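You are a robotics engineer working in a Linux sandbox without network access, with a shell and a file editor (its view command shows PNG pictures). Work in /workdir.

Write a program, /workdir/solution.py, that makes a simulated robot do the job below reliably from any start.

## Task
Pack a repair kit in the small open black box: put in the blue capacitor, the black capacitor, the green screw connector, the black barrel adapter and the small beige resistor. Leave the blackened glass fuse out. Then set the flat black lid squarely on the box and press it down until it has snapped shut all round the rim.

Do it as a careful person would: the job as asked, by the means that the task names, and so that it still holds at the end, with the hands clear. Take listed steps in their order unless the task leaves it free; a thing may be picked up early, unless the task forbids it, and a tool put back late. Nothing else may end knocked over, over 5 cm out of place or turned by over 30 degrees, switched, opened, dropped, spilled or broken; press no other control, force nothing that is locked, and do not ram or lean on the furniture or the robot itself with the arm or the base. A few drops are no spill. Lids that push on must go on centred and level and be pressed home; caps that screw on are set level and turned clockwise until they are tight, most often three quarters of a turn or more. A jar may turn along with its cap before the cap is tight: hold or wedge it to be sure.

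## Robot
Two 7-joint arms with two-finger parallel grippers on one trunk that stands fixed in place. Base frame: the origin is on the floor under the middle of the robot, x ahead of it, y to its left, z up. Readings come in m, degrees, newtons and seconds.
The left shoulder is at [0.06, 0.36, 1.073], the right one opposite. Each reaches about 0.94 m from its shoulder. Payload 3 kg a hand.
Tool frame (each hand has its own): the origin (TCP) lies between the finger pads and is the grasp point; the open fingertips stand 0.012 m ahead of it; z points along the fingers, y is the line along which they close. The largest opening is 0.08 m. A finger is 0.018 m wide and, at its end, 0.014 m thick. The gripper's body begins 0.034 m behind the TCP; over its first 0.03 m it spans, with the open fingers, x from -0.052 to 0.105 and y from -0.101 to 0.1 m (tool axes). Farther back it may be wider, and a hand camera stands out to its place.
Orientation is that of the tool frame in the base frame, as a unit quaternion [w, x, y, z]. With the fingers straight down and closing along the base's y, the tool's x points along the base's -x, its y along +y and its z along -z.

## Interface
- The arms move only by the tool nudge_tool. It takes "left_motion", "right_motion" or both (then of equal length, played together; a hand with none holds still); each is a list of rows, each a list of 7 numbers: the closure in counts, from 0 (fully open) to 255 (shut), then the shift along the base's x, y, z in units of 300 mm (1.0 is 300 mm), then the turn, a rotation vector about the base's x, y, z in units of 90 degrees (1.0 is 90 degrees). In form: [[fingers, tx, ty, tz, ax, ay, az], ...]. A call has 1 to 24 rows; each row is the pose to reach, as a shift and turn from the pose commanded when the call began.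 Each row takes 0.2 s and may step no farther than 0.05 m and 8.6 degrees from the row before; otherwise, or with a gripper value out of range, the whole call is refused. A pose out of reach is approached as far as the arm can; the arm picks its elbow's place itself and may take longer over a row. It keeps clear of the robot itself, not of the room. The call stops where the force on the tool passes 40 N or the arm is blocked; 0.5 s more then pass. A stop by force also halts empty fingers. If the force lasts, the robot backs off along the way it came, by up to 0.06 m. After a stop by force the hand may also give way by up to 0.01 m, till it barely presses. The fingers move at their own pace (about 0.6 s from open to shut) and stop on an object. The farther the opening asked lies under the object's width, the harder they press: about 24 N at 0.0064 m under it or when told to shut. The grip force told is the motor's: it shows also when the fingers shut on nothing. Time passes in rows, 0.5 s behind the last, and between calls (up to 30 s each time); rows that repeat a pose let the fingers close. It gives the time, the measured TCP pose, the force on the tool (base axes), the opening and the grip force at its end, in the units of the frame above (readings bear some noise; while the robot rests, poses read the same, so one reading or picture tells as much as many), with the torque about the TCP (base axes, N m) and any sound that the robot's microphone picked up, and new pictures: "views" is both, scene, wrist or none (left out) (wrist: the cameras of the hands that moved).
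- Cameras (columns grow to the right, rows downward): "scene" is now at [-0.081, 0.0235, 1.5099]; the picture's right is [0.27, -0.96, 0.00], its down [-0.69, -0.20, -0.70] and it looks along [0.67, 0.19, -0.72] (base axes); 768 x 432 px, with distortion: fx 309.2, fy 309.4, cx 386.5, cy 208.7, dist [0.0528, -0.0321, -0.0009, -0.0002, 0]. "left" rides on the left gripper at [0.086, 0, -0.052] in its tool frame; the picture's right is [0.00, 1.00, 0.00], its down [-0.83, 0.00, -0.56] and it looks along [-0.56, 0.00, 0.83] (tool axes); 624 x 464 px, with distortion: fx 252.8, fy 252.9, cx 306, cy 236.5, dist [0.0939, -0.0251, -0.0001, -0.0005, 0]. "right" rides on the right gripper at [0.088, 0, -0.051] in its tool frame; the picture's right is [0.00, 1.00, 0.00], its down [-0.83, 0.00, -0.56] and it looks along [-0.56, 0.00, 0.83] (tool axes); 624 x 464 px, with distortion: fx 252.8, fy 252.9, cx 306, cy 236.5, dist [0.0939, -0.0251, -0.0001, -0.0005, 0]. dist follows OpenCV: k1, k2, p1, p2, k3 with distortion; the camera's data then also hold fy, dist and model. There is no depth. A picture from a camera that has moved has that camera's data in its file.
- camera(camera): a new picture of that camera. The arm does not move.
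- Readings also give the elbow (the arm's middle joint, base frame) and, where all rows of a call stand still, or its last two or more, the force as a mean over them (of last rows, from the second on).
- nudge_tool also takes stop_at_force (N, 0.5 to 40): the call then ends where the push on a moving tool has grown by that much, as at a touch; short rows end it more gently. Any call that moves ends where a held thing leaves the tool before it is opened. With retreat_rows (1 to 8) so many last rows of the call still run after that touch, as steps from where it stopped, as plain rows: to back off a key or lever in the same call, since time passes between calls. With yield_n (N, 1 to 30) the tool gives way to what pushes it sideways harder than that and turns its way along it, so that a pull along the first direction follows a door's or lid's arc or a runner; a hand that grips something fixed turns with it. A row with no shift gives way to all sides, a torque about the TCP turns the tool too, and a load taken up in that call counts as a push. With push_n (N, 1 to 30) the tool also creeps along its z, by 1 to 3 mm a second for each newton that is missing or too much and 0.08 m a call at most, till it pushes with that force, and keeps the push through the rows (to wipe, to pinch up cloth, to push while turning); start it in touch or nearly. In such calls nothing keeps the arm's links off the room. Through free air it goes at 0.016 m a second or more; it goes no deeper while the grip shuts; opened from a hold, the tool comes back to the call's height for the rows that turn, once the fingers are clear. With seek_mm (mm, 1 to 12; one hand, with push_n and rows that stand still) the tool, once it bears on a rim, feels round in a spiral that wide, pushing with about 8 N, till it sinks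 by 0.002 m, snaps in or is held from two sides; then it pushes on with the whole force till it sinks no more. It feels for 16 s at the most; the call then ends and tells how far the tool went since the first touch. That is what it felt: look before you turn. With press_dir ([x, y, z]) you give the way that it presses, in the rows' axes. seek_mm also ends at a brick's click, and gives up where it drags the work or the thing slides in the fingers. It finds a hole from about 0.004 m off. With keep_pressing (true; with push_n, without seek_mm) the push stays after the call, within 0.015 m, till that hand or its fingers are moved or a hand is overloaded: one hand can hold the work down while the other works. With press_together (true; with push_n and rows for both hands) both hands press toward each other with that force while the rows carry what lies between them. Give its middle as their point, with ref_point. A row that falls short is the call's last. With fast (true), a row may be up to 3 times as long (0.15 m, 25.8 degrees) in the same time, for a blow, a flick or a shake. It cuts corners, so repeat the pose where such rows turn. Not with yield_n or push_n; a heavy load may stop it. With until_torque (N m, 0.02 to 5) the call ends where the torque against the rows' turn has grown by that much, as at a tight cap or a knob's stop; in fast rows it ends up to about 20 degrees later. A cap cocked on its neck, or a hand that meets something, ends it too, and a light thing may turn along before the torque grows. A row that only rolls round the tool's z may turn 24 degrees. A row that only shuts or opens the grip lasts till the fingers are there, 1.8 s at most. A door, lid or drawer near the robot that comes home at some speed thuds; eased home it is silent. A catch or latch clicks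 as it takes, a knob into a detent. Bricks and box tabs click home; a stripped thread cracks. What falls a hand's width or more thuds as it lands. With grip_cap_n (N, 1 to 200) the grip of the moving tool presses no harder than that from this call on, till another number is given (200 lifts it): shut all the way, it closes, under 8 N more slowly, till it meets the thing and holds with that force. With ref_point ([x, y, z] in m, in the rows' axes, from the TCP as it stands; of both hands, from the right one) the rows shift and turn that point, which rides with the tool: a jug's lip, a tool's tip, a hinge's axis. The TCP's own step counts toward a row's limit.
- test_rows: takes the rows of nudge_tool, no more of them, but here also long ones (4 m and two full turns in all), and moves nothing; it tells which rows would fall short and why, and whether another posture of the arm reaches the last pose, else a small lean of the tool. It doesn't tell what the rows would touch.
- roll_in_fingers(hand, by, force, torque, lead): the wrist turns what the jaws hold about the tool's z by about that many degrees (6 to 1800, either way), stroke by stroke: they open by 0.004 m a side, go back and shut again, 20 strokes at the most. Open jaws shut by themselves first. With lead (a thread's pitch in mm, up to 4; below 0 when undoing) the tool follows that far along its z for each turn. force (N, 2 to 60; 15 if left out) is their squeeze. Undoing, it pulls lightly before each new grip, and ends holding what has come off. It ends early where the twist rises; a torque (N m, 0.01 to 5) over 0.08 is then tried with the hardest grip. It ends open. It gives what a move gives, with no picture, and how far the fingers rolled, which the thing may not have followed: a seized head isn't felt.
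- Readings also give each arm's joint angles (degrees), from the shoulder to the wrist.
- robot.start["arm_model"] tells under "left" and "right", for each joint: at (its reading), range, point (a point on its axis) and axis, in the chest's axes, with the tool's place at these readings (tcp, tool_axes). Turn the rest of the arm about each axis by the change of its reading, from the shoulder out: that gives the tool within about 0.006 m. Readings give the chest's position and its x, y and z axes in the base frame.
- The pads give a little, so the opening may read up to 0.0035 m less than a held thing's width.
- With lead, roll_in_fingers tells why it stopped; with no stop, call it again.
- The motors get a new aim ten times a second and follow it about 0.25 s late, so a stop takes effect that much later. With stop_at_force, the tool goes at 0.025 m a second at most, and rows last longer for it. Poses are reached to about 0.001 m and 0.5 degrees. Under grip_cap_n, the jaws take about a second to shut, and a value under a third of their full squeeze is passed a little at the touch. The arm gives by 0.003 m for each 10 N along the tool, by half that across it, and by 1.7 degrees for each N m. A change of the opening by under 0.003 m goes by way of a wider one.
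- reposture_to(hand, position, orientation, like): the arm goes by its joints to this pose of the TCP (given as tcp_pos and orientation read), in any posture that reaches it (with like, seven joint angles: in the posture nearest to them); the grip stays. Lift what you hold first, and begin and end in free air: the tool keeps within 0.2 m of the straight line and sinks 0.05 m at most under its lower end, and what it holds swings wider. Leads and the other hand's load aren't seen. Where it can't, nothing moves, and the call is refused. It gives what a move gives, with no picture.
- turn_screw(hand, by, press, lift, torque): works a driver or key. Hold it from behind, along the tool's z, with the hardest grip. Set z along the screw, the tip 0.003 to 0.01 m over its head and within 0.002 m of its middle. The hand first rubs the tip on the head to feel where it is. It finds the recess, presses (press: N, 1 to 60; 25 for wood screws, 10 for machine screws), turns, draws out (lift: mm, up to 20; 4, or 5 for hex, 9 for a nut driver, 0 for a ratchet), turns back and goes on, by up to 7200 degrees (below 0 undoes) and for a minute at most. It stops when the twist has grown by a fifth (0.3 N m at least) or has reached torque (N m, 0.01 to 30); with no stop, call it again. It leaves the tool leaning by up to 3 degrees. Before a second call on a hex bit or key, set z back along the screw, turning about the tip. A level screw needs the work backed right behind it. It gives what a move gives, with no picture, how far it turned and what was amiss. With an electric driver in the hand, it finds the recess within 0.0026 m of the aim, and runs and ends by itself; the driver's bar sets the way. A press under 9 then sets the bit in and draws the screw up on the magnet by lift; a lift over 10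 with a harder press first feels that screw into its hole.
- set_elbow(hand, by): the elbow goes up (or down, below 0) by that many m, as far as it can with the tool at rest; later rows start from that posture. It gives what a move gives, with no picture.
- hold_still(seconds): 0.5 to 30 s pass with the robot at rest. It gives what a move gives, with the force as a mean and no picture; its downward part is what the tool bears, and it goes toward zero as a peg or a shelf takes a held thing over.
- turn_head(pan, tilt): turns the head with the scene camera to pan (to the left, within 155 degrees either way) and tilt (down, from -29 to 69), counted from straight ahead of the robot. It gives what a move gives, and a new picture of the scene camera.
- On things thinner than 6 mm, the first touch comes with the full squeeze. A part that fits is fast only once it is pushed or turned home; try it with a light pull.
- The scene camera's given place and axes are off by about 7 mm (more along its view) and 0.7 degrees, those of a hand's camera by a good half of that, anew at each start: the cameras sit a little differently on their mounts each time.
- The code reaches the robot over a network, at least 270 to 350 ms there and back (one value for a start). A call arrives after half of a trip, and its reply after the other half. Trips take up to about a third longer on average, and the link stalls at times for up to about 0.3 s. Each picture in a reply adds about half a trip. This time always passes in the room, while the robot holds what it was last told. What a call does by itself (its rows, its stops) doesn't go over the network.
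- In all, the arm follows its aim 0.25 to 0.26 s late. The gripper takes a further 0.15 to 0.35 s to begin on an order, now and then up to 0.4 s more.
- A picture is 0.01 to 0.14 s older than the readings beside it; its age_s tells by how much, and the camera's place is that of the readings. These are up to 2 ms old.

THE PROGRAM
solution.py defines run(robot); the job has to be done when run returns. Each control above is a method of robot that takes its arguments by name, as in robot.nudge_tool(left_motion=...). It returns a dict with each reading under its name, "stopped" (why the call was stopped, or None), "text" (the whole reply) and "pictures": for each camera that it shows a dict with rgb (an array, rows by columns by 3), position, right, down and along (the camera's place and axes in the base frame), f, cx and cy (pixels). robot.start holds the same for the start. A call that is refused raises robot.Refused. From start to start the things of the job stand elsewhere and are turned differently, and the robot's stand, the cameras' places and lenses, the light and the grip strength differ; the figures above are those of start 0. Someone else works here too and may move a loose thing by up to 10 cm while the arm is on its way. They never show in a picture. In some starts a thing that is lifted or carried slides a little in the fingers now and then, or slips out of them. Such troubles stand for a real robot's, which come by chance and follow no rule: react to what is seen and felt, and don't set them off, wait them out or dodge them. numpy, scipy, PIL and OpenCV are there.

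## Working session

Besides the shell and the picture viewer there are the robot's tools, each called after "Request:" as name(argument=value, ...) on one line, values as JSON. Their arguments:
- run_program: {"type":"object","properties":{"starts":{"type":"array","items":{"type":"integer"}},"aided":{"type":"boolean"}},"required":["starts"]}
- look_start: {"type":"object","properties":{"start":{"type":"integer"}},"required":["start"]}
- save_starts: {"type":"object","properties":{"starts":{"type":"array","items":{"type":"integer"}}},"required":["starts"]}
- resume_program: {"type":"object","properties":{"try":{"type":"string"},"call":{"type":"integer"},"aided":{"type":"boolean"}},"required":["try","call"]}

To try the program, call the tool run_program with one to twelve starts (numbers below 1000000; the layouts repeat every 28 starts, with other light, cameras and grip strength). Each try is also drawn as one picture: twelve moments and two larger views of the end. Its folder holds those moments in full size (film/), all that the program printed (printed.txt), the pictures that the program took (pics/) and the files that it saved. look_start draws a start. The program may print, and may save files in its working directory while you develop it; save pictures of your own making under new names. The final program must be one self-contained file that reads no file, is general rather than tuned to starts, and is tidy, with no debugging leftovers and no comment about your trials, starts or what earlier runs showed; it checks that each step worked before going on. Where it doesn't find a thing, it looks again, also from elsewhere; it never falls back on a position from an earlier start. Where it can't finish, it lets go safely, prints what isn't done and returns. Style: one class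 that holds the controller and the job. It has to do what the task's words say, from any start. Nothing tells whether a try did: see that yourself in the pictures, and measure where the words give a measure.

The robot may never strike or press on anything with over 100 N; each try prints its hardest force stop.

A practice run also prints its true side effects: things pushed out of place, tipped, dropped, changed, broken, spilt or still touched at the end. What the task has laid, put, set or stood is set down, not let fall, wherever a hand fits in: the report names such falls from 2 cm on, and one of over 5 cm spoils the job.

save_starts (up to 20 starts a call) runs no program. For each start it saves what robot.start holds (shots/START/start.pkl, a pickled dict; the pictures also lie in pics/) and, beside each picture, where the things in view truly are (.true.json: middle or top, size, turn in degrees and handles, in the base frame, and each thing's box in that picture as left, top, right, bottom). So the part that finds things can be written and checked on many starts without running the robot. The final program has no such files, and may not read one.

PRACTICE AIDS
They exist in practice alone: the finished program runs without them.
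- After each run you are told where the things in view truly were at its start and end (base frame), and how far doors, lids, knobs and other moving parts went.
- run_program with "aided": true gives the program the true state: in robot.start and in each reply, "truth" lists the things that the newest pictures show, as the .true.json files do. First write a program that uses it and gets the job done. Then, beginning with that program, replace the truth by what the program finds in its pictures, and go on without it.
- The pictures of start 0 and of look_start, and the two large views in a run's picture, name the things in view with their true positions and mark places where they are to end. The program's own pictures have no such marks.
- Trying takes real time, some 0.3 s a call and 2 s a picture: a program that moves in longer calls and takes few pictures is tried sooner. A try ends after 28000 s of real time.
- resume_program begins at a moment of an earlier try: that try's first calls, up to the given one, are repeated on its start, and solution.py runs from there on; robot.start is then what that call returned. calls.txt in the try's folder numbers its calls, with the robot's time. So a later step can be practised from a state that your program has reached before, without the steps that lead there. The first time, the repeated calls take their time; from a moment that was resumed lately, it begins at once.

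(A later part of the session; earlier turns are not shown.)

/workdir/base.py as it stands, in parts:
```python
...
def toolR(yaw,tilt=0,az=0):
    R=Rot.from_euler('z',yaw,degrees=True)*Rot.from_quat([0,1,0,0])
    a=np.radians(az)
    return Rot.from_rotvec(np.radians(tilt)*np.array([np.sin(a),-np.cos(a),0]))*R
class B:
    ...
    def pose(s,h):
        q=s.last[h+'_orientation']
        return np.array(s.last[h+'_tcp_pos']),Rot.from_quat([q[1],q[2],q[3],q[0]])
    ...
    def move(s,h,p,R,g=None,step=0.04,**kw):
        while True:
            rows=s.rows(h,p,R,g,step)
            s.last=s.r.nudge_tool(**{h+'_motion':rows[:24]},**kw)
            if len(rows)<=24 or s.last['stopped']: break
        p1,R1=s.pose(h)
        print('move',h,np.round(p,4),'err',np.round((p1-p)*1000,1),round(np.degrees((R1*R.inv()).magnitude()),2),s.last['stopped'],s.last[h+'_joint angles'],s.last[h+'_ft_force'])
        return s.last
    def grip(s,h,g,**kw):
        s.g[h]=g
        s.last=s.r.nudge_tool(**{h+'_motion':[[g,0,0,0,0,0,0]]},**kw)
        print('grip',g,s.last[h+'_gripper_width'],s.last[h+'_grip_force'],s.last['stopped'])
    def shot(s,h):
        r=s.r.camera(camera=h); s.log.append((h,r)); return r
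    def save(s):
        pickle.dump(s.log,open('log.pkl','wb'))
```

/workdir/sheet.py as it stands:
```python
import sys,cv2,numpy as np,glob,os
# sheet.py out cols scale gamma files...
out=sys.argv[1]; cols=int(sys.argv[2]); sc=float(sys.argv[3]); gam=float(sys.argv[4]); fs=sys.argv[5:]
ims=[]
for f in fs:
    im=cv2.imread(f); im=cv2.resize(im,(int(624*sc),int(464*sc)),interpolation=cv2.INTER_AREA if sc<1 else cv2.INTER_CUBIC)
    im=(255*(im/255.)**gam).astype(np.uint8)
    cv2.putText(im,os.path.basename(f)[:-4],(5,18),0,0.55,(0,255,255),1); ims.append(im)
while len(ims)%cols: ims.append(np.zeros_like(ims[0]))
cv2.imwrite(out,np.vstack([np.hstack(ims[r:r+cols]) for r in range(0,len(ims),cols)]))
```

View /workdir/tmp/a.png

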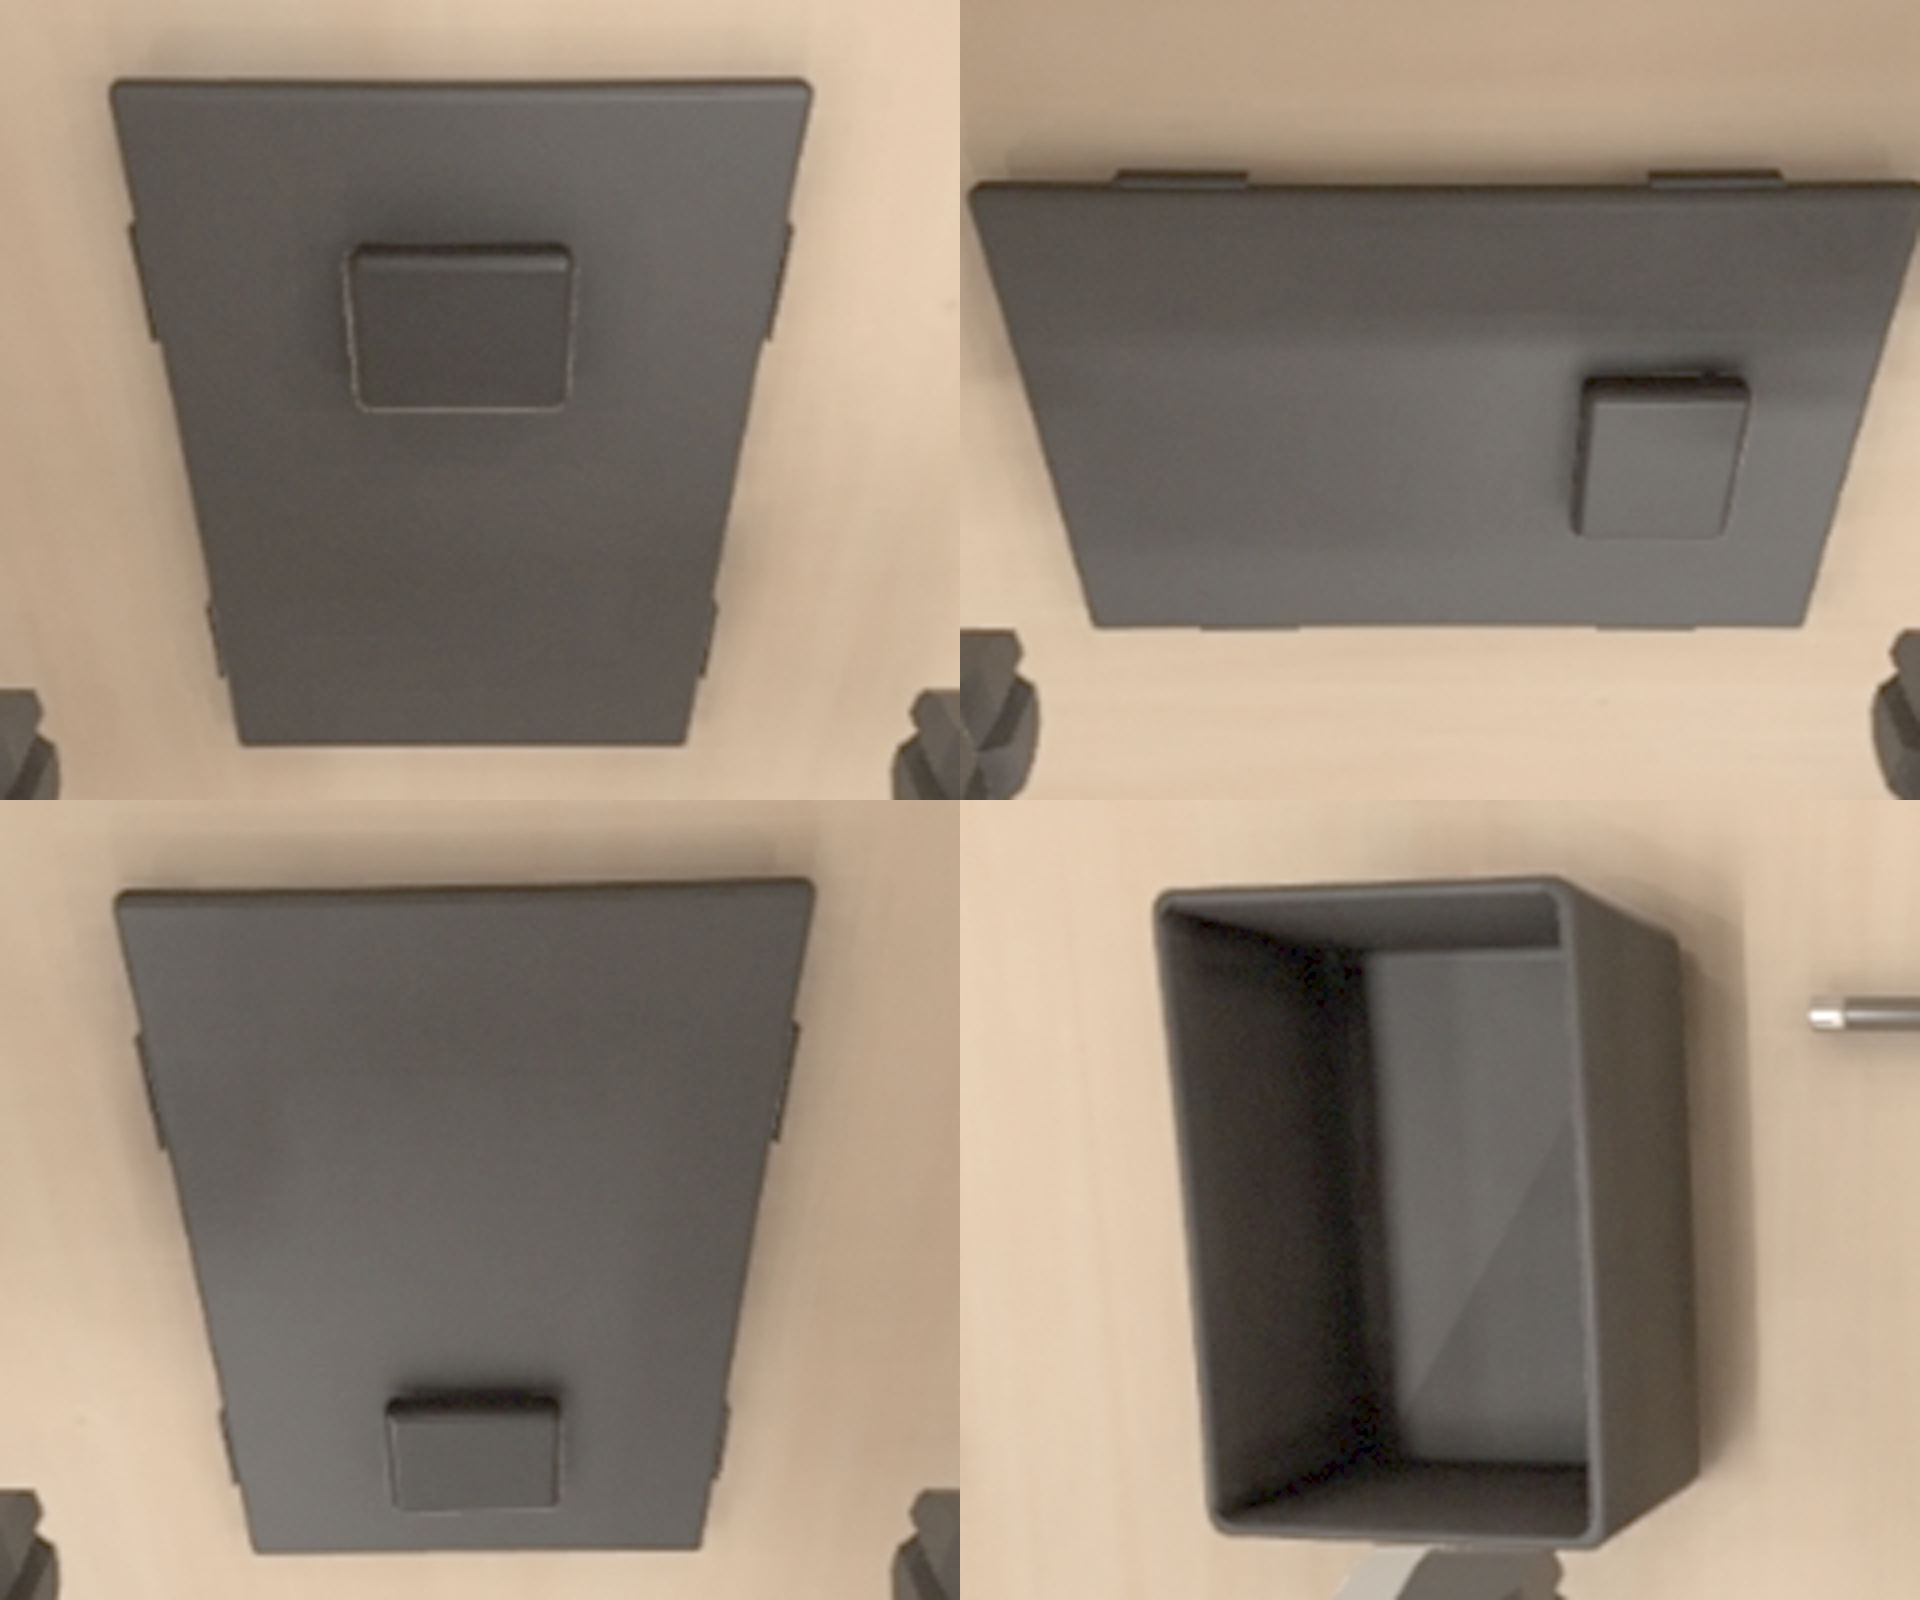

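```bash
cd /workdir; cat > cam.py <<'E'
import numpy as np, cv2, json
from scipy.spatial.transform import Rotation as Rot
def load(path):
    d=json.load(open(path+'.json')); d['rgb']=cv2.imread(path+'.png')[:,:,::-1].copy(); return d
def frame(c,off=None):
    R=np.array([c['right'],c['down'],c['along']],float).T
    u,_,v=np.linalg.svd(R); R=u@v; p=np.array(c['position'],float)
    if off is not None:
        p=p+R@off[:3]; R=R@Rot.from_rotvec(off[3:6]).as_matrix()
    return p,R
def K(c): return np.array([[c['f'],0,c['cx']],[0,c['fy'],c['cy']],[0,0,1.]])
def proj(c,P,off=None):
    p,R=frame(c,off); q=(np.atleast_2d(P)-p)@R
    return cv2.projectPoints(q.reshape(-1,1,3),np.zeros(3),np.zeros(3),K(c),np.array(c['dist'],float))[0].reshape(-1,2)
def back(c,uv,z,off=None):
    p,R=frame(c,off); n=cv2.undistortPoints(np.array(uv,float).reshape(-1,1,2),K(c),np.array(c['dist'],float)).reshape(-1,2)
    d=np.c_[n,np.ones(len(n))]@R.T
    return p+d*((z-p[2])/d[:,2])[:,None]
E
python3 - <<'E'
from cam import *
from scipy.optimize import least_squares
P='runs/003_start0/pics/'
def px(x,y,x0,y0,ox,oy): return [x0+(x-ox+.5)/4-.5,y0+(y-oy+.5)/4-.5]
A=lambda x,y:px(x,y,190,135,0,0); Bq=lambda x,y:px(x,y,185,150,960,0); C=lambda x,y:px(x,y,190,135,0,800); D=lambda x,y:px(x,y,50,120,960,800)
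# top plate corners: n=near(-x) f=far, r=-y l=+y
obs=[('004_right','nr',A(110,96)),('004_right','nl',A(814,97)),('004_right','fr',A(240,745)),('004_right','fl',A(686,745)),
('007_right','fr',Bq(968,200)),('007_right','fl',Bq(1093,628)),('007_right','nl',Bq(1804,626)),
('009_right','fl',C(114,906)),('009_right','fr',C(816,894)),('009_right','nl',C(251,1554)),('009_right','nr',C(702,1550)),
('004_right','knr',A(350,266)),('004_right','knl',A(572,266)),('004_right','kfr',A(355,409)),('004_right','kfl',A(570,409)),
('007_right','kfr',Bq(1590,398)),('007_right','knr',Bq(1750,397)),('007_right','kfl',Bq(1581,537)),('007_right','knl',Bq(1725,537)),
('009_right','kfl',C(390,1416)),('009_right','kfr',C(560,1412)),('009_right','knl',C(397,1510)),('009_right','knr',C(559,1507))]
names=sorted({o[1] for o in obs}); cams={o[0]:load(P+o[0]) for o in obs}
def res(x):
    r=[x[:3]/0.004,x[3:6]/0.007]
    for n,k,uv in obs:
        i=names.index(k); r.append((proj(cams[n],x[6+3*i:9+3*i],x[:6])[0]-uv)/0.5)
    return np.concatenate(r)
x=least_squares(res,np.r_[np.zeros(6),np.tile([0.75,-0.12,0.745],len(names))],x_scale=0.001).x
print(np.round(x[:3]*1000,1),np.round(np.degrees(x[3:6]),2),np.std(res(x)))
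for i,k in enumerate(names): print(k,np.round((x[6+3*i:9+3*i]-[0.75,-0.12,0.74])*1000,1))
c=load(P+'014_right')
for z in (0.773,0.771): print(np.round(back(c,[D(1152,893),D(1572,877),D(1605,1549),D(1210,1531),D(1170,907),D(1557,897),D(1588,1535),D(1222,1520)],z,x[:6])*1000,1))
print(np.round(back(c,[D(1680,943),D(1702,1476)],0.74,x[:6])*1000,1))
print(np.round(back(cams['007_right'],[Bq(1115,170),Bq(1248,170),Bq(1650,170),Bq(1783,170),Bq(1450,184),Bq(1450,626),Bq(1250,631)],0.74,x[:6])*1000-[750,-120,740],1))
print(np.round(back(cams['004_right'],[A(128,225),A(152,342),A(794,225),A(772,342)],0.741,x[:6])*1000-[750,-120,740],1))
E
```

```text
[-1.   3.2  2.3] [-0.86 -0.08 -0.03] 1.0511346765385365
fl [51.7 34.   0.5]
fr [ 51.5 -35.    0.5]
kfl [-16.5  11.4   5.1]
kfr [-16.1 -12.4   5.2]
knl [-35.   10.8   5.5]
knr [-34.7 -12.3   5.4]
nl [-50.8  34.    0.7]
nr [-50.7 -35.2   0.6]
[[894.7  77.7 773. ]
 [897.1  11.1 773. ]
 [797.5   8.7 773. ]
 [795.7  76.  773. ]
 [892.7  75.  773. ]
 [894.4  13.5 773. ]
 [799.5  11.5 773. ]
 [797.6  73.8 773. ]]
[[895.2  79.9 771. ]
 [897.6  12.3 771. ]
 [796.6   9.9 771. ]
 [794.7  78.1 771. ]
 [893.2  77.1 771. ]
 [894.9  14.8 771. ]
 [798.6  12.7 771. ]
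 [796.7  75.9 771. ]]
[[894.8  11.5 740. ]
 [798.3   8.8 740. ]]
[[ 35.8 -38.3   0. ]
 [ 21.9 -38.4   0. ]
 [-20.9 -38.3   0. ]
 [-34.8 -38.2   0. ]
 [  0.4 -36.8   0. ]
 [  0.2  35.    0. ]
 [ 29.7  35.8   0. ]]
[[-37.3 -35.9   1. ]
 [-22.8 -36.1   1. ]
 [-37.3  34.5   1. ]
 [-22.8  34.8   1. ]]
```

```bash
cd /workdir; cat >> base.py <<'E'
    def th(s,name,cam='scene'):
        r=s.r.camera(camera=cam)
        o=[t for t in r['truth'] if t['name']==name] if isinstance(r['truth'],list) else r['truth']
        print('truth',[(t['centre'],t['yaw'],t['tilt'],t['foot_top_z']) for t in o]); return o
    def extra(s):
        keys=('clock','left_','right_','chest','head')
        print('    >>',[l for l in s.last['text'].split('\n') if not l.startswith(keys)], [k for k in s.last if not k.startswith(keys)])
E
cat > e2.py <<'E'
def run(robot):
    b=B(robot); h='right'; R=toolR(0)
    b.move('left',[0.55,0.30,0.92],R)
    b.move(h,[0.62,-0.2,0.775],R,g=255)
    b.move(h,[0.62,-0.2,0.74],R,step=0.002,stop_at_force=3); b.extra()
    b.move(h,[0.62,-0.2,0.80],R,g=150)
    b.move(h,[0.725,-0.17,0.80],R); b.shot(h)
    t=b.th('project box lid',h)[0]
    b.move(h,[0.725,-0.17,0.7562],R,step=0.01)
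    b.grip(h,255); b.shot(h); b.extra()
    b.move(h,[0.725,-0.17,0.81],R,step=0.01); b.th('project box lid',h); b.extra()
    t=b.th('project box',h)[0]
    R=toolR(-2)
    c=np.array(t['centre']); c[2]=0
    u=np.array([np.cos(np.radians(-2)),np.sin(np.radians(-2)),0]); v=np.array([-u[1],u[0],0]); Z=np.array([0,0,1.])
    b.move(h,c-0.025*u+0.81*Z,R,step=0.02);b.th('project box lid',h)
    b.move(h,c-0.025*u+0.796*Z,R,step=0.02)
    b.move(h,c-0.025*u+0.78*Z,R,step=0.001,stop_at_force=3); b.extra(); b.th('project box lid',h)
    b.grip(h,150); b.move(h,c-0.025*u+0.82*Z,R,step=0.01); b.th('project box lid',h)
    b.grip(h,255)
    def press(p,fs):
        b.move(h,p+0.80*Z,R,step=0.02)
        b.move(h,p+0.78*Z,R,step=0.001,stop_at_force=3); b.extra()
        for f in fs:
            b.last=robot.nudge_tool(right_motion=[[255,0,0,0,0,0,0]]*8,push_n=f); print('push',f,b.last['right_tcp_pos'],b.last['right_ft_force'],b.last['stopped']); b.extra()
        b.move(h,p+0.80*Z,R,step=0.02); b.th('project box lid',h)
    press(c+0.002*u,(8,15,22,30))
    for a in (-1,1):
        for d in (-1,1):
            press(c+a*0.036*u+d*0.022*v,(10,20,30))
    b.move(h,c+0.86*Z,R,g=0); b.shot(h)
    b.move(h,c+0.80*Z+0.06*v,toolR(88)); b.shot(h)
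    b.save()
E
cat base.py e2.py > solution.py
```

```text
(no output)
```

Request:
run_program(starts=[19], aided=true)

```text
start 19: the program ran to its end; ended at 115 s after 62 calls; force stops 0; side effects: none; picture: runs/004_start19/film.png
truly, at the start (base frame, m): capacitor middle [0.7, 0.137, 0.748], turned 0.0 degrees; project box middle [0.702, 0.05, 0.756], turned -2.0 degrees; capacitor middle [0.79, 0.138, 0.748], turned 0.0 degrees; screw connector middle [0.83, 0.088, 0.745], turned 21.0 degrees; barrel adapter middle [0.66, -0.088, 0.746], turned 0.0 degrees; small resistor middle [0.743, 0.29, 0.744], turned -172.0 degrees; project box lid middle [0.75, -0.17, 0.744], turned 0.0 degrees; microfibre cloth middle [0.761, 0.471, 0.743]
truly, at the end (base frame, m): capacitor middle [0.7, 0.137, 0.748], turned 0.0 degrees; project box middle [0.688, 0.071, 0.756], turned -4.0 degrees; capacitor middle [0.79, 0.138, 0.748], turned 0.0 degrees; screw connector middle [0.83, 0.088, 0.745], turned 21.0 degrees; barrel adapter middle [0.66, -0.088, 0.746], turned 0.0 degrees; small resistor middle [0.743, 0.29, 0.744], turned -172.0 degrees; project box lid middle [0.73, -0.084, 0.744], turned 0.0 degrees; blackened fuse middle [0.88, -0.08, 0.743], turned 0.0 degrees; microfibre cloth middle [0.761, 0.471, 0.743]
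ush 20 [0.7396, 0.0283, 0.7847] [-2.2, -0.9, 19.1] None
    >> ["right joints allow a turn about the tool's z of: [90.0, -250.0]"] ['stopped', 'text', "right joints allow a turn about the tool's z of", 'truth', 'pictures']
push 30 [0.741, 0.029, 0.7846] [-3.5, -2.2, 29.1] None
    >> ["right joints allow a turn about the tool's z of: [90.0, -250.0]"] ['stopped', 'text', "right joints allow a turn about the tool's z of", 'truth', 'pictures']
move right [0.7372 0.0268 0.8   ] err [ -2.5  -0.7 -14.7] 0.51 None [28.8, 65.8, 1.8, 56.3, -2.1, 58.3, 32.5] [1.8, 0.1, 7.3]
truth [([0.73, -0.084, 0.744], 0.0, 0, [0.74, 0.749])]
move right [0.7387 0.0707 0.8   ] err [-1.1 -1.7 -5.2] 0.49 None [31.8, 79.6, 1.8, 29.2, -2.0, 71.6, 34.7] [0.0, -0.7, -0.3]
move right [0.7387 0.0707 0.78  ] err [-1.  -0.8  5.1] 0.29 stopped in row 12 (right hand): the force on the tool changed by as much as was asked; the commanded pose now lies on the row's line, as far along as the tool got [31.9, 81.4, 1.7, 27.5, -1.7, 71.2, 34.8] [0.5, -0.9, -1.1]
    >> ["right joints allow a turn about the tool's z of: [80.0, -250.0]", "stopped in row 12 (right hand): the force on the tool changed by as much as was asked; the commanded pose now lies on the row's line, as far along as the tool got"] ['stopped', 'text', "right joints allow a turn about the tool's z of", 'stopped in row 12 (right hand)', 'truth', 'pictures']
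push 10 [0.739, 0.0703, 0.7853] [-0.5, -0.8, 9.5] None
    >> ["right joints allow a turn about the tool's z of: [80.0, -240.0]"] ['stopped', 'text', "right joints allow a turn about the tool's z of", 'truth', 'pictures']
push 20 [0.7396, 0.0708, 0.7848] [-1.2, -2.3, 18.9] None
    >> ["right joints allow a turn about the tool's z of: [80.0, -240.0]"] ['stopped', 'text', "right joints allow a turn about the tool's z of", 'truth', 'pictures']
push 30 [0.7409, 0.0714, 0.7846] [-1.5, -1.5, 31.0] None
    >> ["right joints allow a turn about the tool's z of: [80.0, -240.0]"] ['stopped', 'text', "right joints allow a turn about the tool's z of", 'truth', 'pictures']
move right [0.7387 0.0707 0.8   ] err [ -2.5  -1.5 -14.9] 0.54 None [32.0, 81.6, 1.3, 27.2, -1.2, 71.8, 34.8] [3.3, 1.1, 8.1]
truth [([0.73, -0.084, 0.744], 0.0, 0, [0.74, 0.749])]
move right [0.702 0.05  0.86 ] err [-2.5  0.5 -9.3] 0.64 None [31.8, 54.1, 1.3, 67.8, -1.0, 58.8, 34.9] [0.2, -0.2, -1.5]
move right [0.7041 0.11   0.8   ] err [ 0.9 -0.9  1.9] 0.3 None [29.8, 72.8, 14.5, 42.1, -15.2, 66.3, -47.8] [-0.5, 0.5, 0.6]
```

```bash
cd /workdir; sed -i 's/print(.    >>.*$/print("    >>",[l[:200] for l in s.last["text"].split("\\n") if not l.startswith(keys+("right joints","left joints","stopped"))])/; s/s.last\[.stopped.\],s.last\[h+._joint angles.\]/str(s.last["stopped"])[:60],s.last[h+"_joint angles"][3]/' base.py; grep -v '>> \["right joints allow a turn about the tool.s z of: [^"]*"\]' runs/004_start19/printed.txt | cut -c1-220 | head -50; P=runs/004_start19/pics; python3 sheet.py tmp/a.png 3 0.8 0.7 $(ls $P/*_right.png | sed -n 2,7p)
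```

```text
move left [0.55 0.3  0.92] err [-0.1 -1.4 -1.3] 0.0 None [6.3, 4.6, 0.8, 138.1, -0.1, 37.2, 7.2] [0.2, -0.7, 0.2]
move right [ 0.62  -0.2    0.775] err [ 1.4 -0.6  0.6] 0.38 None [14.4, 34.6, 1.3, 118.1, -1.6, 27.7, 16.8] [0.0, 0.1, 1.2]
move right [ 0.62 -0.2   0.74] err [-1.3  0.1 12.2] 0.28 stopped in row 14 (right hand): the force on the tool changed by as much as was asked; the commanded pose now lies on the row's line, as far along as the tool got 
    >> ["right joints allow a turn about the tool's z of: [140.0, -260.0]", "stopped in row 14 (right hand): the force on the tool changed by as much as was asked; the commanded pose now lies on the row's line, as far al
move right [ 0.62 -0.2   0.8 ] err [ 1.   0.1 -0.3] 0.28 None [14.6, 31.3, 1.3, 119.4, -1.6, 29.2, 17.0] [0.0, -0.4, -0.6]
move right [ 0.725 -0.17   0.8  ] err [-2.  -0.3  0.1] 0.47 None [14.6, 45.5, 1.5, 92.2, -1.1, 42.6, 16.7] [-0.6, 0.1, 0.0]
truth [([0.75, -0.17, 0.744], 0.0, 0, [0.74, 0.749])]
move right [ 0.725  -0.17    0.7562] err [1.2 0.1 0. ] 0.4 None [14.8, 50.9, 1.3, 89.9, -1.3, 39.0, 16.8] [0.3, -0.6, 0.3]
grip 255 0.023 37.0 None
move right [ 0.725 -0.17   0.81 ] err [ 0.2 -0.1 -0.6] 0.2 None [14.9, 44.7, 1.3, 92.1, -1.4, 43.4, 16.7] [-0.2, 0.4, 0.1]
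truth [([0.749, -0.17, 0.797], 0.0, 0, [0.792, 0.802])]
truth [([0.702, 0.05, 0.756], -2.0, 0, [0.74, 0.773])]
move right [0.677  0.0509 0.81  ] err [ 11.1 -53.2  -0.6] 0.7 stopped in row 11 (right hand): the held thing left the tool; the commanded pose is now the measured one [28.1, 49.9, 2.0, 82.3, -2.4, 47.7, 32.4] [-0.6, 1.2,
truth [([0.73, -0.084, 0.744], 0.0, 0, [0.74, 0.749])]
move right [0.677  0.0509 0.796 ] err [ 0.9 -2.5  0. ] 0.42 None [32.1, 54.9, 2.0, 75.2, -2.6, 49.9, 37.0] [0.1, -1.0, -0.9]
move right [0.677  0.0509 0.78  ] err [-0.3  1.6  0.8] 0.42 None [31.9, 56.9, 2.4, 74.0, -2.2, 49.3, 36.8] [-0.3, -0.5, -0.9]
truth [([0.73, -0.084, 0.744], 0.0, 0, [0.74, 0.749])]
grip 150 0.0331 0.1 None
move right [0.677  0.0509 0.82  ] err [-0.1 -0.3 -1.3] 0.26 None [32.0, 52.7, 2.3, 75.7, -2.4, 51.9, 36.9] [0.1, 0.0, -0.1]
truth [([0.73, -0.084, 0.744], 0.0, 0, [0.74, 0.749])]
grip 255 0.0001 28.3 None
move right [0.704  0.0499 0.8   ] err [ 0.3 -0.3  0.6] 0.26 None [31.0, 59.5, 2.2, 66.0, -2.2, 54.4, 35.4] [0.3, 0.7, 0.4]
move right [0.704  0.0499 0.78  ] err [ 0.   0.9 -0.1] 0.17 None [31.2, 62.1, 2.1, 64.2, -2.3, 53.8, 35.6] [-0.1, 0.5, -0.1]
push 8 [0.7043, 0.0504, 0.7563] [-0.8, -0.8, 5.2] None
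push 15 [0.7052, 0.0511, 0.7561] [-3.8, -1.5, 15.7] None
push 22 [0.7056, 0.0514, 0.7561] [-5.1, -4.7, 21.4] None
push 30 [0.7067, 0.052, 0.7561] [-7.7, -4.6, 30.0] None
move right [0.704  0.0499 0.8   ] err [ -3.1  -1.9 -19.4] 0.33 None [31.1, 61.2, 2.1, 65.9, -2.3, 53.2, 35.5] [-0.1, 1.2, 0.4]
truth [([0.73, -0.084, 0.744], 0.0, 0, [0.74, 0.749])]
move right [0.6653 0.0293 0.8   ] err [-0.9 -1.2 -0.6] 0.17 None [31.0, 50.2, 2.2, 83.4, -2.3, 46.6, 36.0] [-0.7, 0.5, 0.0]
move right [0.6653 0.0293 0.78  ] err [1.1 1.3 5.2] 0.33 stopped in row 19 (right hand): the force on the tool changed by as much as was asked; the commanded pose now lies on the row's line, as far along as the tool got 
    >> ["right joints allow a turn about the tool's z of: [100.0, -270.0]", "stopped in row 19 (right hand): the force on the tool changed by as much as was asked; the commanded pose now lies on the row's line, as far al
push 10 [0.6672, 0.0312, 0.7845] [-1.0, 0.0, 9.4] None
push 20 [0.6685, 0.032, 0.7838] [-3.3, -2.4, 20.6] None
push 30 [0.6694, 0.0324, 0.783] [-5.2, -2.3, 30.2] None
move right [0.6653 0.0293 0.8   ] err [ -2.8  -2.1 -15.6] 0.4 None [30.8, 51.6, 2.3, 83.4, -2.2, 45.2, 35.6] [-0.3, 0.3, 4.6]
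truth [([0.73, -0.084, 0.744], 0.0, 0, [0.74, 0.749])]
move right [0.6668 0.0732 0.8   ] err [-1.  -0.4 -3.4] 0.17 None [33.8, 55.7, 2.4, 73.7, -2.4, 50.7, 38.6] [0.3, -0.4, 0.5]
move right [0.6668 0.0732 0.78  ] err [1.1 0.7 0.6] 0.24 None [33.8, 57.9, 2.4, 72.1, -2.4, 49.9, 38.5] [-0.6, -0.5, -0.4]
push 10 [0.6691, 0.0744, 0.7563] [-1.2, -2.2, 10.4] None
push 20 [0.6698, 0.0747, 0.7562] [-3.8, -3.6, 19.7] None
push 30 [0.6707, 0.0756, 0.7561] [-4.9, -4.5, 31.2] None
move right [0.6668 0.0732 0.8   ] err [ -2.2  -1.9 -19.2] 0.49 None [33.9, 57.3, 2.3, 73.1, -2.5, 50.2, 38.6] [1.4, 0.3, 0.1]
truth [([0.73, -0.084, 0.744], 0.0, 0, [0.74, 0.749])]
move right [0.7372 0.0268 0.8   ] err [0.1 0.3 1.2] 0.54 None [28.6, 64.2, 1.9, 57.0, -1.8, 58.8, 32.7] [-1.4, -0.3, 1.5]
move right [0.7372 0.0268 0.78  ] err [-0.3 -0.2  5.3] 0.24 stopped in row 19 (right hand): the force on the tool changed by as much as was asked; the commanded pose now lies on the row's line, as far along as the tool g
    >> ["right joints allow a turn about the tool's z of: [90.0, -250.0]", "stopped in row 19 (right hand): the force on the tool changed by as much as was asked; the commanded pose now lies on the row's line, as far alo
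push 10 [0.7384, 0.0275, 0.785] [0.3, 0.6, 9.7] None
push 20 [0.7396, 0.0283, 0.7847] [-2.2, -0.9, 19.1] None
push 30 [0.741, 0.029, 0.7846] [-3.5, -2.2, 29.1] None
```

View /workdir/tmp/a.png

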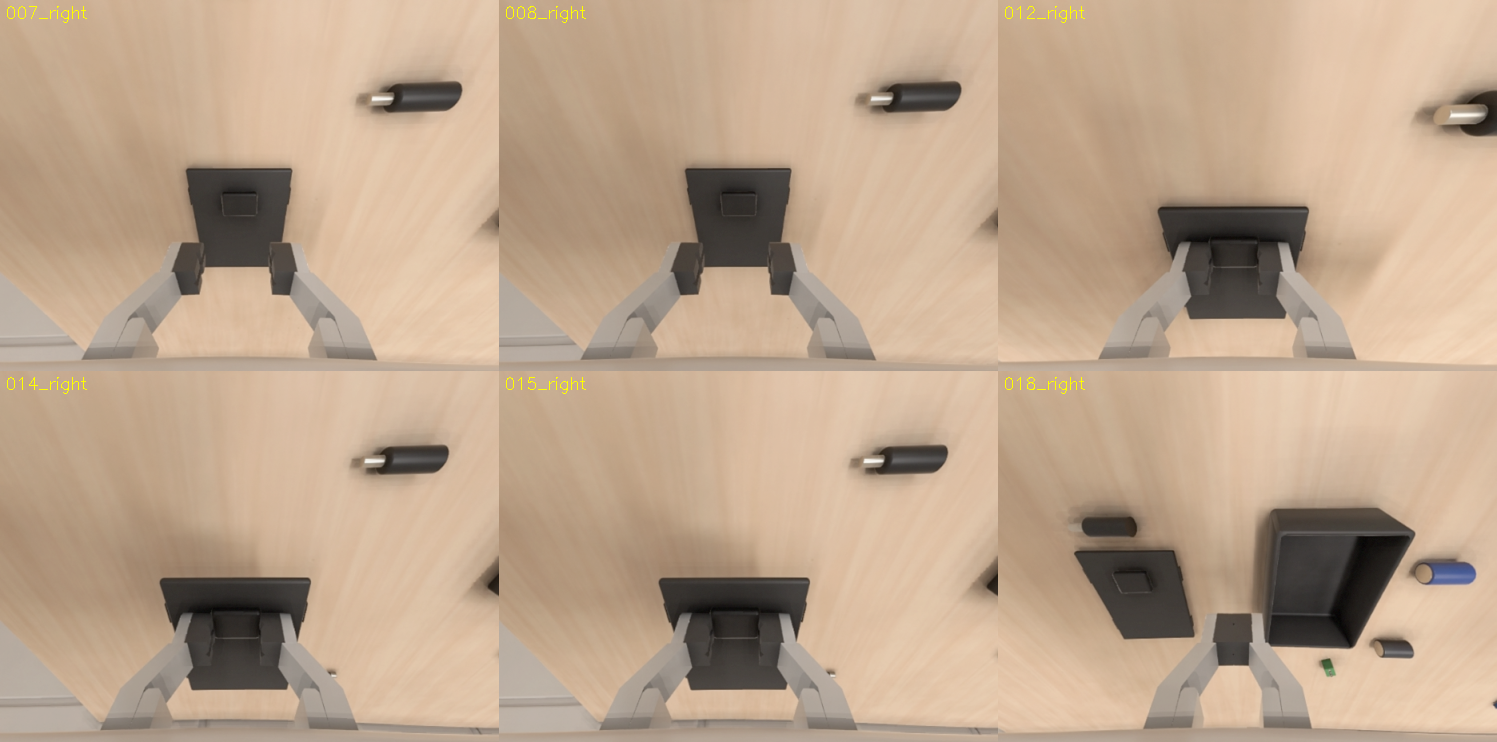

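```bash
cd /workdir; cat > e2.py <<'E'
def run(robot):
    b=B(robot); h='right'; R=toolR(0); Z=np.array([0,0,1.])
    def fr(t):
        y=(t['yaw']+90)%180-90; c=np.array(t['centre']); c[2]=0
        u=np.array([np.cos(np.radians(y)),np.sin(np.radians(y)),0]); return c,u,np.array([-u[1],u[0],0]),toolR(y)
    b.move('left',[0.55,0.30,0.92],R)
    b.move(h,[0.725,-0.17,0.82],R,g=150)
    for k in range(3):
        c,u,v,R=fr(b.th('project box lid',h)[0])
        b.move(h,c-0.025*u+0.79*Z,R,g=150)
        c,u,v,R=fr(b.th('project box lid',h)[0])
        b.move(h,c-0.025*u+0.77*Z,R); b.move(h,c-0.025*u+0.77*Z,R)
        b.move(h,c-0.025*u+0.7562*Z,R,step=0.01)
        b.grip(h,255)
        b.move(h,c-0.025*u+0.80*Z,R,step=0.01); t=b.th('project box lid',h)
        if not t: continue
        off=R.inv().apply(np.array(t[0]['centre'])-b.pose(h)[0]); off[2]=0; print(off)
        c,u,v,R=fr(b.th('project box','left')[0])
        b.move(h,c-R.apply(off)+0.80*Z,R,step=0.02)
        if b.last['stopped']: continue
        c,u,v,R=fr(b.th('project box','left')[0])
        for i in range(3): b.move(h,c-R.apply(off)+0.796*Z,R,step=0.02)
        b.th('project box lid',h)
        b.move(h,c-R.apply(off)+0.78*Z,R,step=0.001,stop_at_force=3); b.extra(); b.th('project box lid',h)
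        break
    b.grip(h,150); b.move(h,c-0.025*u+0.82*Z,R,step=0.01); b.th('project box lid',h)
    b.grip(h,255)
    def press(p,fs):
        b.move(h,p+0.805*Z,R,step=0.02)
        b.move(h,p+0.78*Z,R,step=0.001,stop_at_force=3); b.extra()
        for f in fs:
            b.last=robot.nudge_tool(right_motion=[[255,0,0,0,0,0,0]]*8,push_n=f); print('push',f,b.last['right_tcp_pos'],b.last['right_ft_force'],b.last['stopped']); b.extra()
        b.move(h,b.pose(h)[0]+0.035*Z,R,step=0.02); b.th('project box lid',h)
    press(c+0.002*u,(8,15,22,30))
    for a in (-1,1):
        for d in (-1,1):
            press(c+a*0.036*u+d*0.026*v,(10,20,30))
    b.move(h,c+0.86*Z,R,g=0); b.shot(h)
    b.move(h,c+0.81*Z+0.06*v,toolR(88)); b.shot(h)
    b.save()
E
cat base.py e2.py > solution.py
```

```text
(no output)
```

Request:
run_program(starts=[47], aided=true)

```text
start 47: the program ran to its end; ended at 114 s after 65 calls; force stops 0; side effects: none; picture: runs/005_start47/film.png
truly, at the start (base frame, m): capacitor middle [0.7, 0.137, 0.748], turned 0.0 degrees; project box middle [0.702, 0.05, 0.756], turned -2.0 degrees; capacitor middle [0.79, 0.138, 0.748], turned 0.0 degrees; screw connector middle [0.83, 0.088, 0.745], turned 21.0 degrees; barrel adapter middle [0.66, -0.088, 0.746], turned 0.0 degrees; small resistor middle [0.743, 0.29, 0.744], turned -172.0 degrees; project box lid middle [0.75, -0.17, 0.744], turned 0.0 degrees; microfibre cloth middle [0.761, 0.471, 0.743]
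truly, at the end (base frame, m): capacitor middle [0.7, 0.137, 0.748], turned 0.0 degrees; project box middle [0.702, 0.049, 0.756], turned -2.0 degrees; capacitor middle [0.79, 0.138, 0.748], turned 0.0 degrees; screw connector middle [0.83, 0.088, 0.745], turned 21.0 degrees; barrel adapter middle [0.66, -0.088, 0.746], turned 0.0 degrees; small resistor middle [0.743, 0.29, 0.744], turned -172.0 degrees; project box lid middle [0.702, 0.049, 0.778], turned -2.0 degrees; microfibre cloth middle [0.761, 0.471, 0.743]
6651 0.0253 0.805 ] err [-1.1 -0.5  0.1] 0.13 None 84.2 [-0.1, 0.0, 0.0]
move right [0.6651 0.0253 0.78  ] err [ 1.6 -0.9  9.6] 0.24 stopped in row 18 (right hand): the force on the tool change 82.8 [-0.1, 0.1, 0.2]
    >> []
push 10 [0.6677, 0.0249, 0.7891] [-1.2, -1.2, 9.5] None
    >> []
push 20 [0.6685, 0.0255, 0.7891] [-2.3, -2.6, 20.3] None
    >> []
push 30 [0.6696, 0.026, 0.789] [-4.0, -2.5, 30.5] None
    >> []
move right [0.6696 0.026  0.824 ] err [ -2.2  -1.9 -18.5] 0.67 None 82.9 [0.2, 0.9, 0.7]
truth [([0.702, 0.051, 0.778], -2.0, 0, [0.773, 0.782])]
move right [0.6669 0.0772 0.805 ] err [-1.6 -0.4  0.8] 0.05 None 73.2 [-0.2, -0.1, 0.3]
move right [0.6669 0.0772 0.78  ] err [-0.2  1.1  9.5] 0.13 stopped in row 19 (right hand): the force on the tool change 71.8 [-0.2, 0.7, 0.6]
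    >> []
push 10 [0.6669, 0.0784, 0.7893] [-1.5, -0.4, 11.0] None
    >> []
push 20 [0.6684, 0.0794, 0.7892] [-4.1, -2.0, 20.9] None
    >> []
push 30 [0.6694, 0.0798, 0.7888] [-3.7, -1.9, 29.4] None
    >> []
move right [0.6694 0.0798 0.8238] err [ -3.5  -2.5 -18.7] 0.42 None 72.5 [-0.8, -0.6, -0.5]
truth [([0.702, 0.05, 0.778], -2.0, 0, [0.773, 0.782])]
move right [0.7371 0.0228 0.805 ] err [1.4 0.4 0.4] 0.52 None 57.7 [0.9, -0.4, 0.5]
move right [0.7371 0.0228 0.78  ] err [-0.1 -0.4  9.6] 0.06 stopped in row 19 (right hand): the force on the tool change 57.5 [-0.2, -0.3, 0.4]
    >> []
push 10 [0.7385, 0.0232, 0.7893] [-1.2, -0.9, 10.8] None
    >> []
push 20 [0.7394, 0.024, 0.7891] [-2.8, -2.7, 17.9] None
    >> []
push 30 [0.7407, 0.0243, 0.7891] [-4.2, -2.1, 29.6] None
    >> []
move right [0.7407 0.0243 0.8241] err [ -3.   -1.8 -21.1] 0.6 None 57.0 [-0.4, 0.5, 0.1]
truth [([0.703, 0.051, 0.778], -2.0, 0, [0.773, 0.782])]
move right [0.7389 0.0747 0.805 ] err [-1.1 -0.8  2.1] 0.48 None 27.0 [-0.4, 0.1, 0.2]
move right [0.7389 0.0747 0.78  ] err [-3.2 -0.8  9.4] 0.17 stopped in row 11 (right hand): the force on the tool change 25.3 [1.1, -0.4, 0.0]
    >> []
push 10 [0.7365, 0.0736, 0.7893] [-1.1, 0.9, 9.9] None
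    >> []
push 20 [0.7368, 0.0738, 0.7892] [-0.7, 0.4, 20.4] None
    >> []
push 30 [0.7371, 0.0742, 0.7892] [-0.9, -2.1, 29.1] None
    >> []
move right [0.7371 0.0742 0.8242] err [ -2.3  -1.9 -22. ] 0.62 None 33.8 [-0.8, 0.2, -0.5]
truth [([0.702, 0.049, 0.778], -2.0, 0, [0.773, 0.782])]
move right [0.702 0.05  0.86 ] err [ 0.2 -0.8 -0.6] 0.13 None 68.2 [0.5, 0.1, -0.8]
move right [0.7041 0.11   0.81  ] err [0.1 0.3 0.1] 0.17 None 42.9 [-0.9, -0.5, -0.2]
```

```bash
cd /workdir; grep -v '>> \[\]' runs/005_start47/printed.txt | cut -c1-200 | head -50; P=runs/005_start47/pics; python3 sheet.py tmp/a.png 3 1 0.6 $(ls $P/*_right.png | sed -n '4,7p') $(ls $P/*_right.png | tail -2)
```

```text
move left [0.55 0.3  0.92] err [-0.3 -0.2  0.1] 0.26 None 138.0 [-0.4, 0.3, 0.3]
move right [ 0.725 -0.17   0.82 ] err [ 0.8 -2.  -0.9] 0.2 None 92.2 [0.4, 0.0, 0.7]
truth [([0.75, -0.17, 0.744], 0.0, 0, [0.74, 0.749])]
move right [ 0.725 -0.17   0.79 ] err [ 0.3  2.  -0.5] 0.2 None 91.4 [-0.9, -0.4, -0.1]
truth [([0.75, -0.17, 0.744], 0.0, 0, [0.74, 0.749])]
move right [ 0.725 -0.17   0.77 ] err [-1.  -0.5  1.7] 0.26 None 91.2 [0.1, -0.2, -0.5]
move right [ 0.725 -0.17   0.77 ] err [ 0.5  0.9 -1.1] 0.58 None 90.1 [0.7, -0.6, -0.4]
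move right [ 0.725  -0.17    0.7562] err [-0.5 -0.6  0.1] 0.34 None 90.0 [-0.1, 0.0, -0.7]
grip 255 0.0229 31.1 None
move right [ 0.725 -0.17   0.8  ] err [0.  0.9 1.1] 0.54 None 92.2 [0.2, 0.7, -0.4]
truth [([0.751, -0.169, 0.79], 0.0, 1, [0.785, 0.795])]
[-2.6e-02  1.0e-04  0.0e+00]
truth [([0.702, 0.05, 0.756], -2.0, 0, [0.74, 0.773])]
move right [0.676  0.0508 0.8   ] err [ 1.3 -0.1  0.4] 0.78 None 74.7 [0.2, -0.1, -1.2]
truth [([0.702, 0.05, 0.756], -2.0, 0, [0.74, 0.773])]
move right [0.676  0.0508 0.796 ] err [-0.9  0.7 -0.1] 0.58 None 76.0 [0.5, -0.1, -0.2]
move right [0.676  0.0508 0.796 ] err [ 0.2 -0.8 -1.4] 0.45 None 74.9 [-0.1, 0.4, -0.9]
move right [0.676  0.0508 0.796 ] err [0.1 0.5 0.6] 0.4 None 75.7 [0.2, -0.2, 0.1]
truth [([0.702, 0.05, 0.784], -2.0, 0, [0.779, 0.789])]
move right [0.676  0.0508 0.78  ] err [-0.3 -0.7 10.9] 0.37 stopped in row 10 (right hand): the force on the tool change 75.5 [-0.3, -0.9, 0.9]
truth [([0.701, 0.049, 0.779], -2.0, 0, [0.774, 0.784])]
grip 150 0.0329 0.1 None
move right [0.677  0.0509 0.82  ] err [ 0.1  0.  -0.8] 0.31 None 75.5 [0.2, 0.3, -0.1]
truth [([0.701, 0.049, 0.779], -2.0, 0, [0.774, 0.783])]
grip 255 0.0 24.2 None
move right [0.704  0.0499 0.805 ] err [ 0.  -0.6  1.3] 0.21 None 66.3 [0.1, 0.4, 0.4]
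move right [0.704  0.0499 0.78  ] err [ 0.   0.1 10.7] 0.29 stopped in row 17 (right hand): the force on the tool change 65.5 [0.0, -0.3, -0.2]
push 8 [0.7048, 0.0506, 0.7904] [-1.3, -0.4, 9.7] None
push 15 [0.7054, 0.0512, 0.7893] [-3.0, -3.0, 14.7] None
    >> ['heard: snap']
push 22 [0.7058, 0.0515, 0.7893] [-3.8, -1.9, 21.6] None
push 30 [0.7066, 0.0519, 0.7892] [-5.0, -4.3, 30.2] None
move right [0.7066 0.0519 0.8242] err [ -3.5  -0.9 -19.3] 0.37 None 65.4 [0.3, 0.3, 1.6]
truth [([0.702, 0.05, 0.778], -2.0, 0, [0.773, 0.782])]
move right [0.6651 0.0253 0.805 ] err [-1.1 -0.5  0.1] 0.13 None 84.2 [-0.1, 0.0, 0.0]
move right [0.6651 0.0253 0.78  ] err [ 1.6 -0.9  9.6] 0.24 stopped in row 18 (right hand): the force on the tool change 82.8 [-0.1, 0.1, 0.2]
push 10 [0.6677, 0.0249, 0.7891] [-1.2, -1.2, 9.5] None
push 20 [0.6685, 0.0255, 0.7891] [-2.3, -2.6, 20.3] None
push 30 [0.6696, 0.026, 0.789] [-4.0, -2.5, 30.5] None
move right [0.6696 0.026  0.824 ] err [ -2.2  -1.9 -18.5] 0.67 None 82.9 [0.2, 0.9, 0.7]
truth [([0.702, 0.051, 0.778], -2.0, 0, [0.773, 0.782])]
move right [0.6669 0.0772 0.805 ] err [-1.6 -0.4  0.8] 0.05 None 73.2 [-0.2, -0.1, 0.3]
move right [0.6669 0.0772 0.78  ] err [-0.2  1.1  9.5] 0.13 stopped in row 19 (right hand): the force on the tool change 71.8 [-0.2, 0.7, 0.6]
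push 10 [0.6669, 0.0784, 0.7893] [-1.5, -0.4, 11.0] None
push 20 [0.6684, 0.0794, 0.7892] [-4.1, -2.0, 20.9] None
push 30 [0.6694, 0.0798, 0.7888] [-3.7, -1.9, 29.4] None
move right [0.6694 0.0798 0.8238] err [ -3.5  -2.5 -18.7] 0.42 None 72.5 [-0.8, -0.6, -0.5]
truth [([0.702, 0.05, 0.778], -2.0, 0, [0.773, 0.782])]
move right [0.7371 0.0228 0.805 ] err [1.4 0.4 0.4] 0.52 None 57.7 [0.9, -0.4, 0.5]
move right [0.7371 0.0228 0.78  ] err [-0.1 -0.4  9.6] 0.06 stopped in row 19 (right hand): the force on the tool change 57.5 [-0.2, -0.3, 0.4]
```

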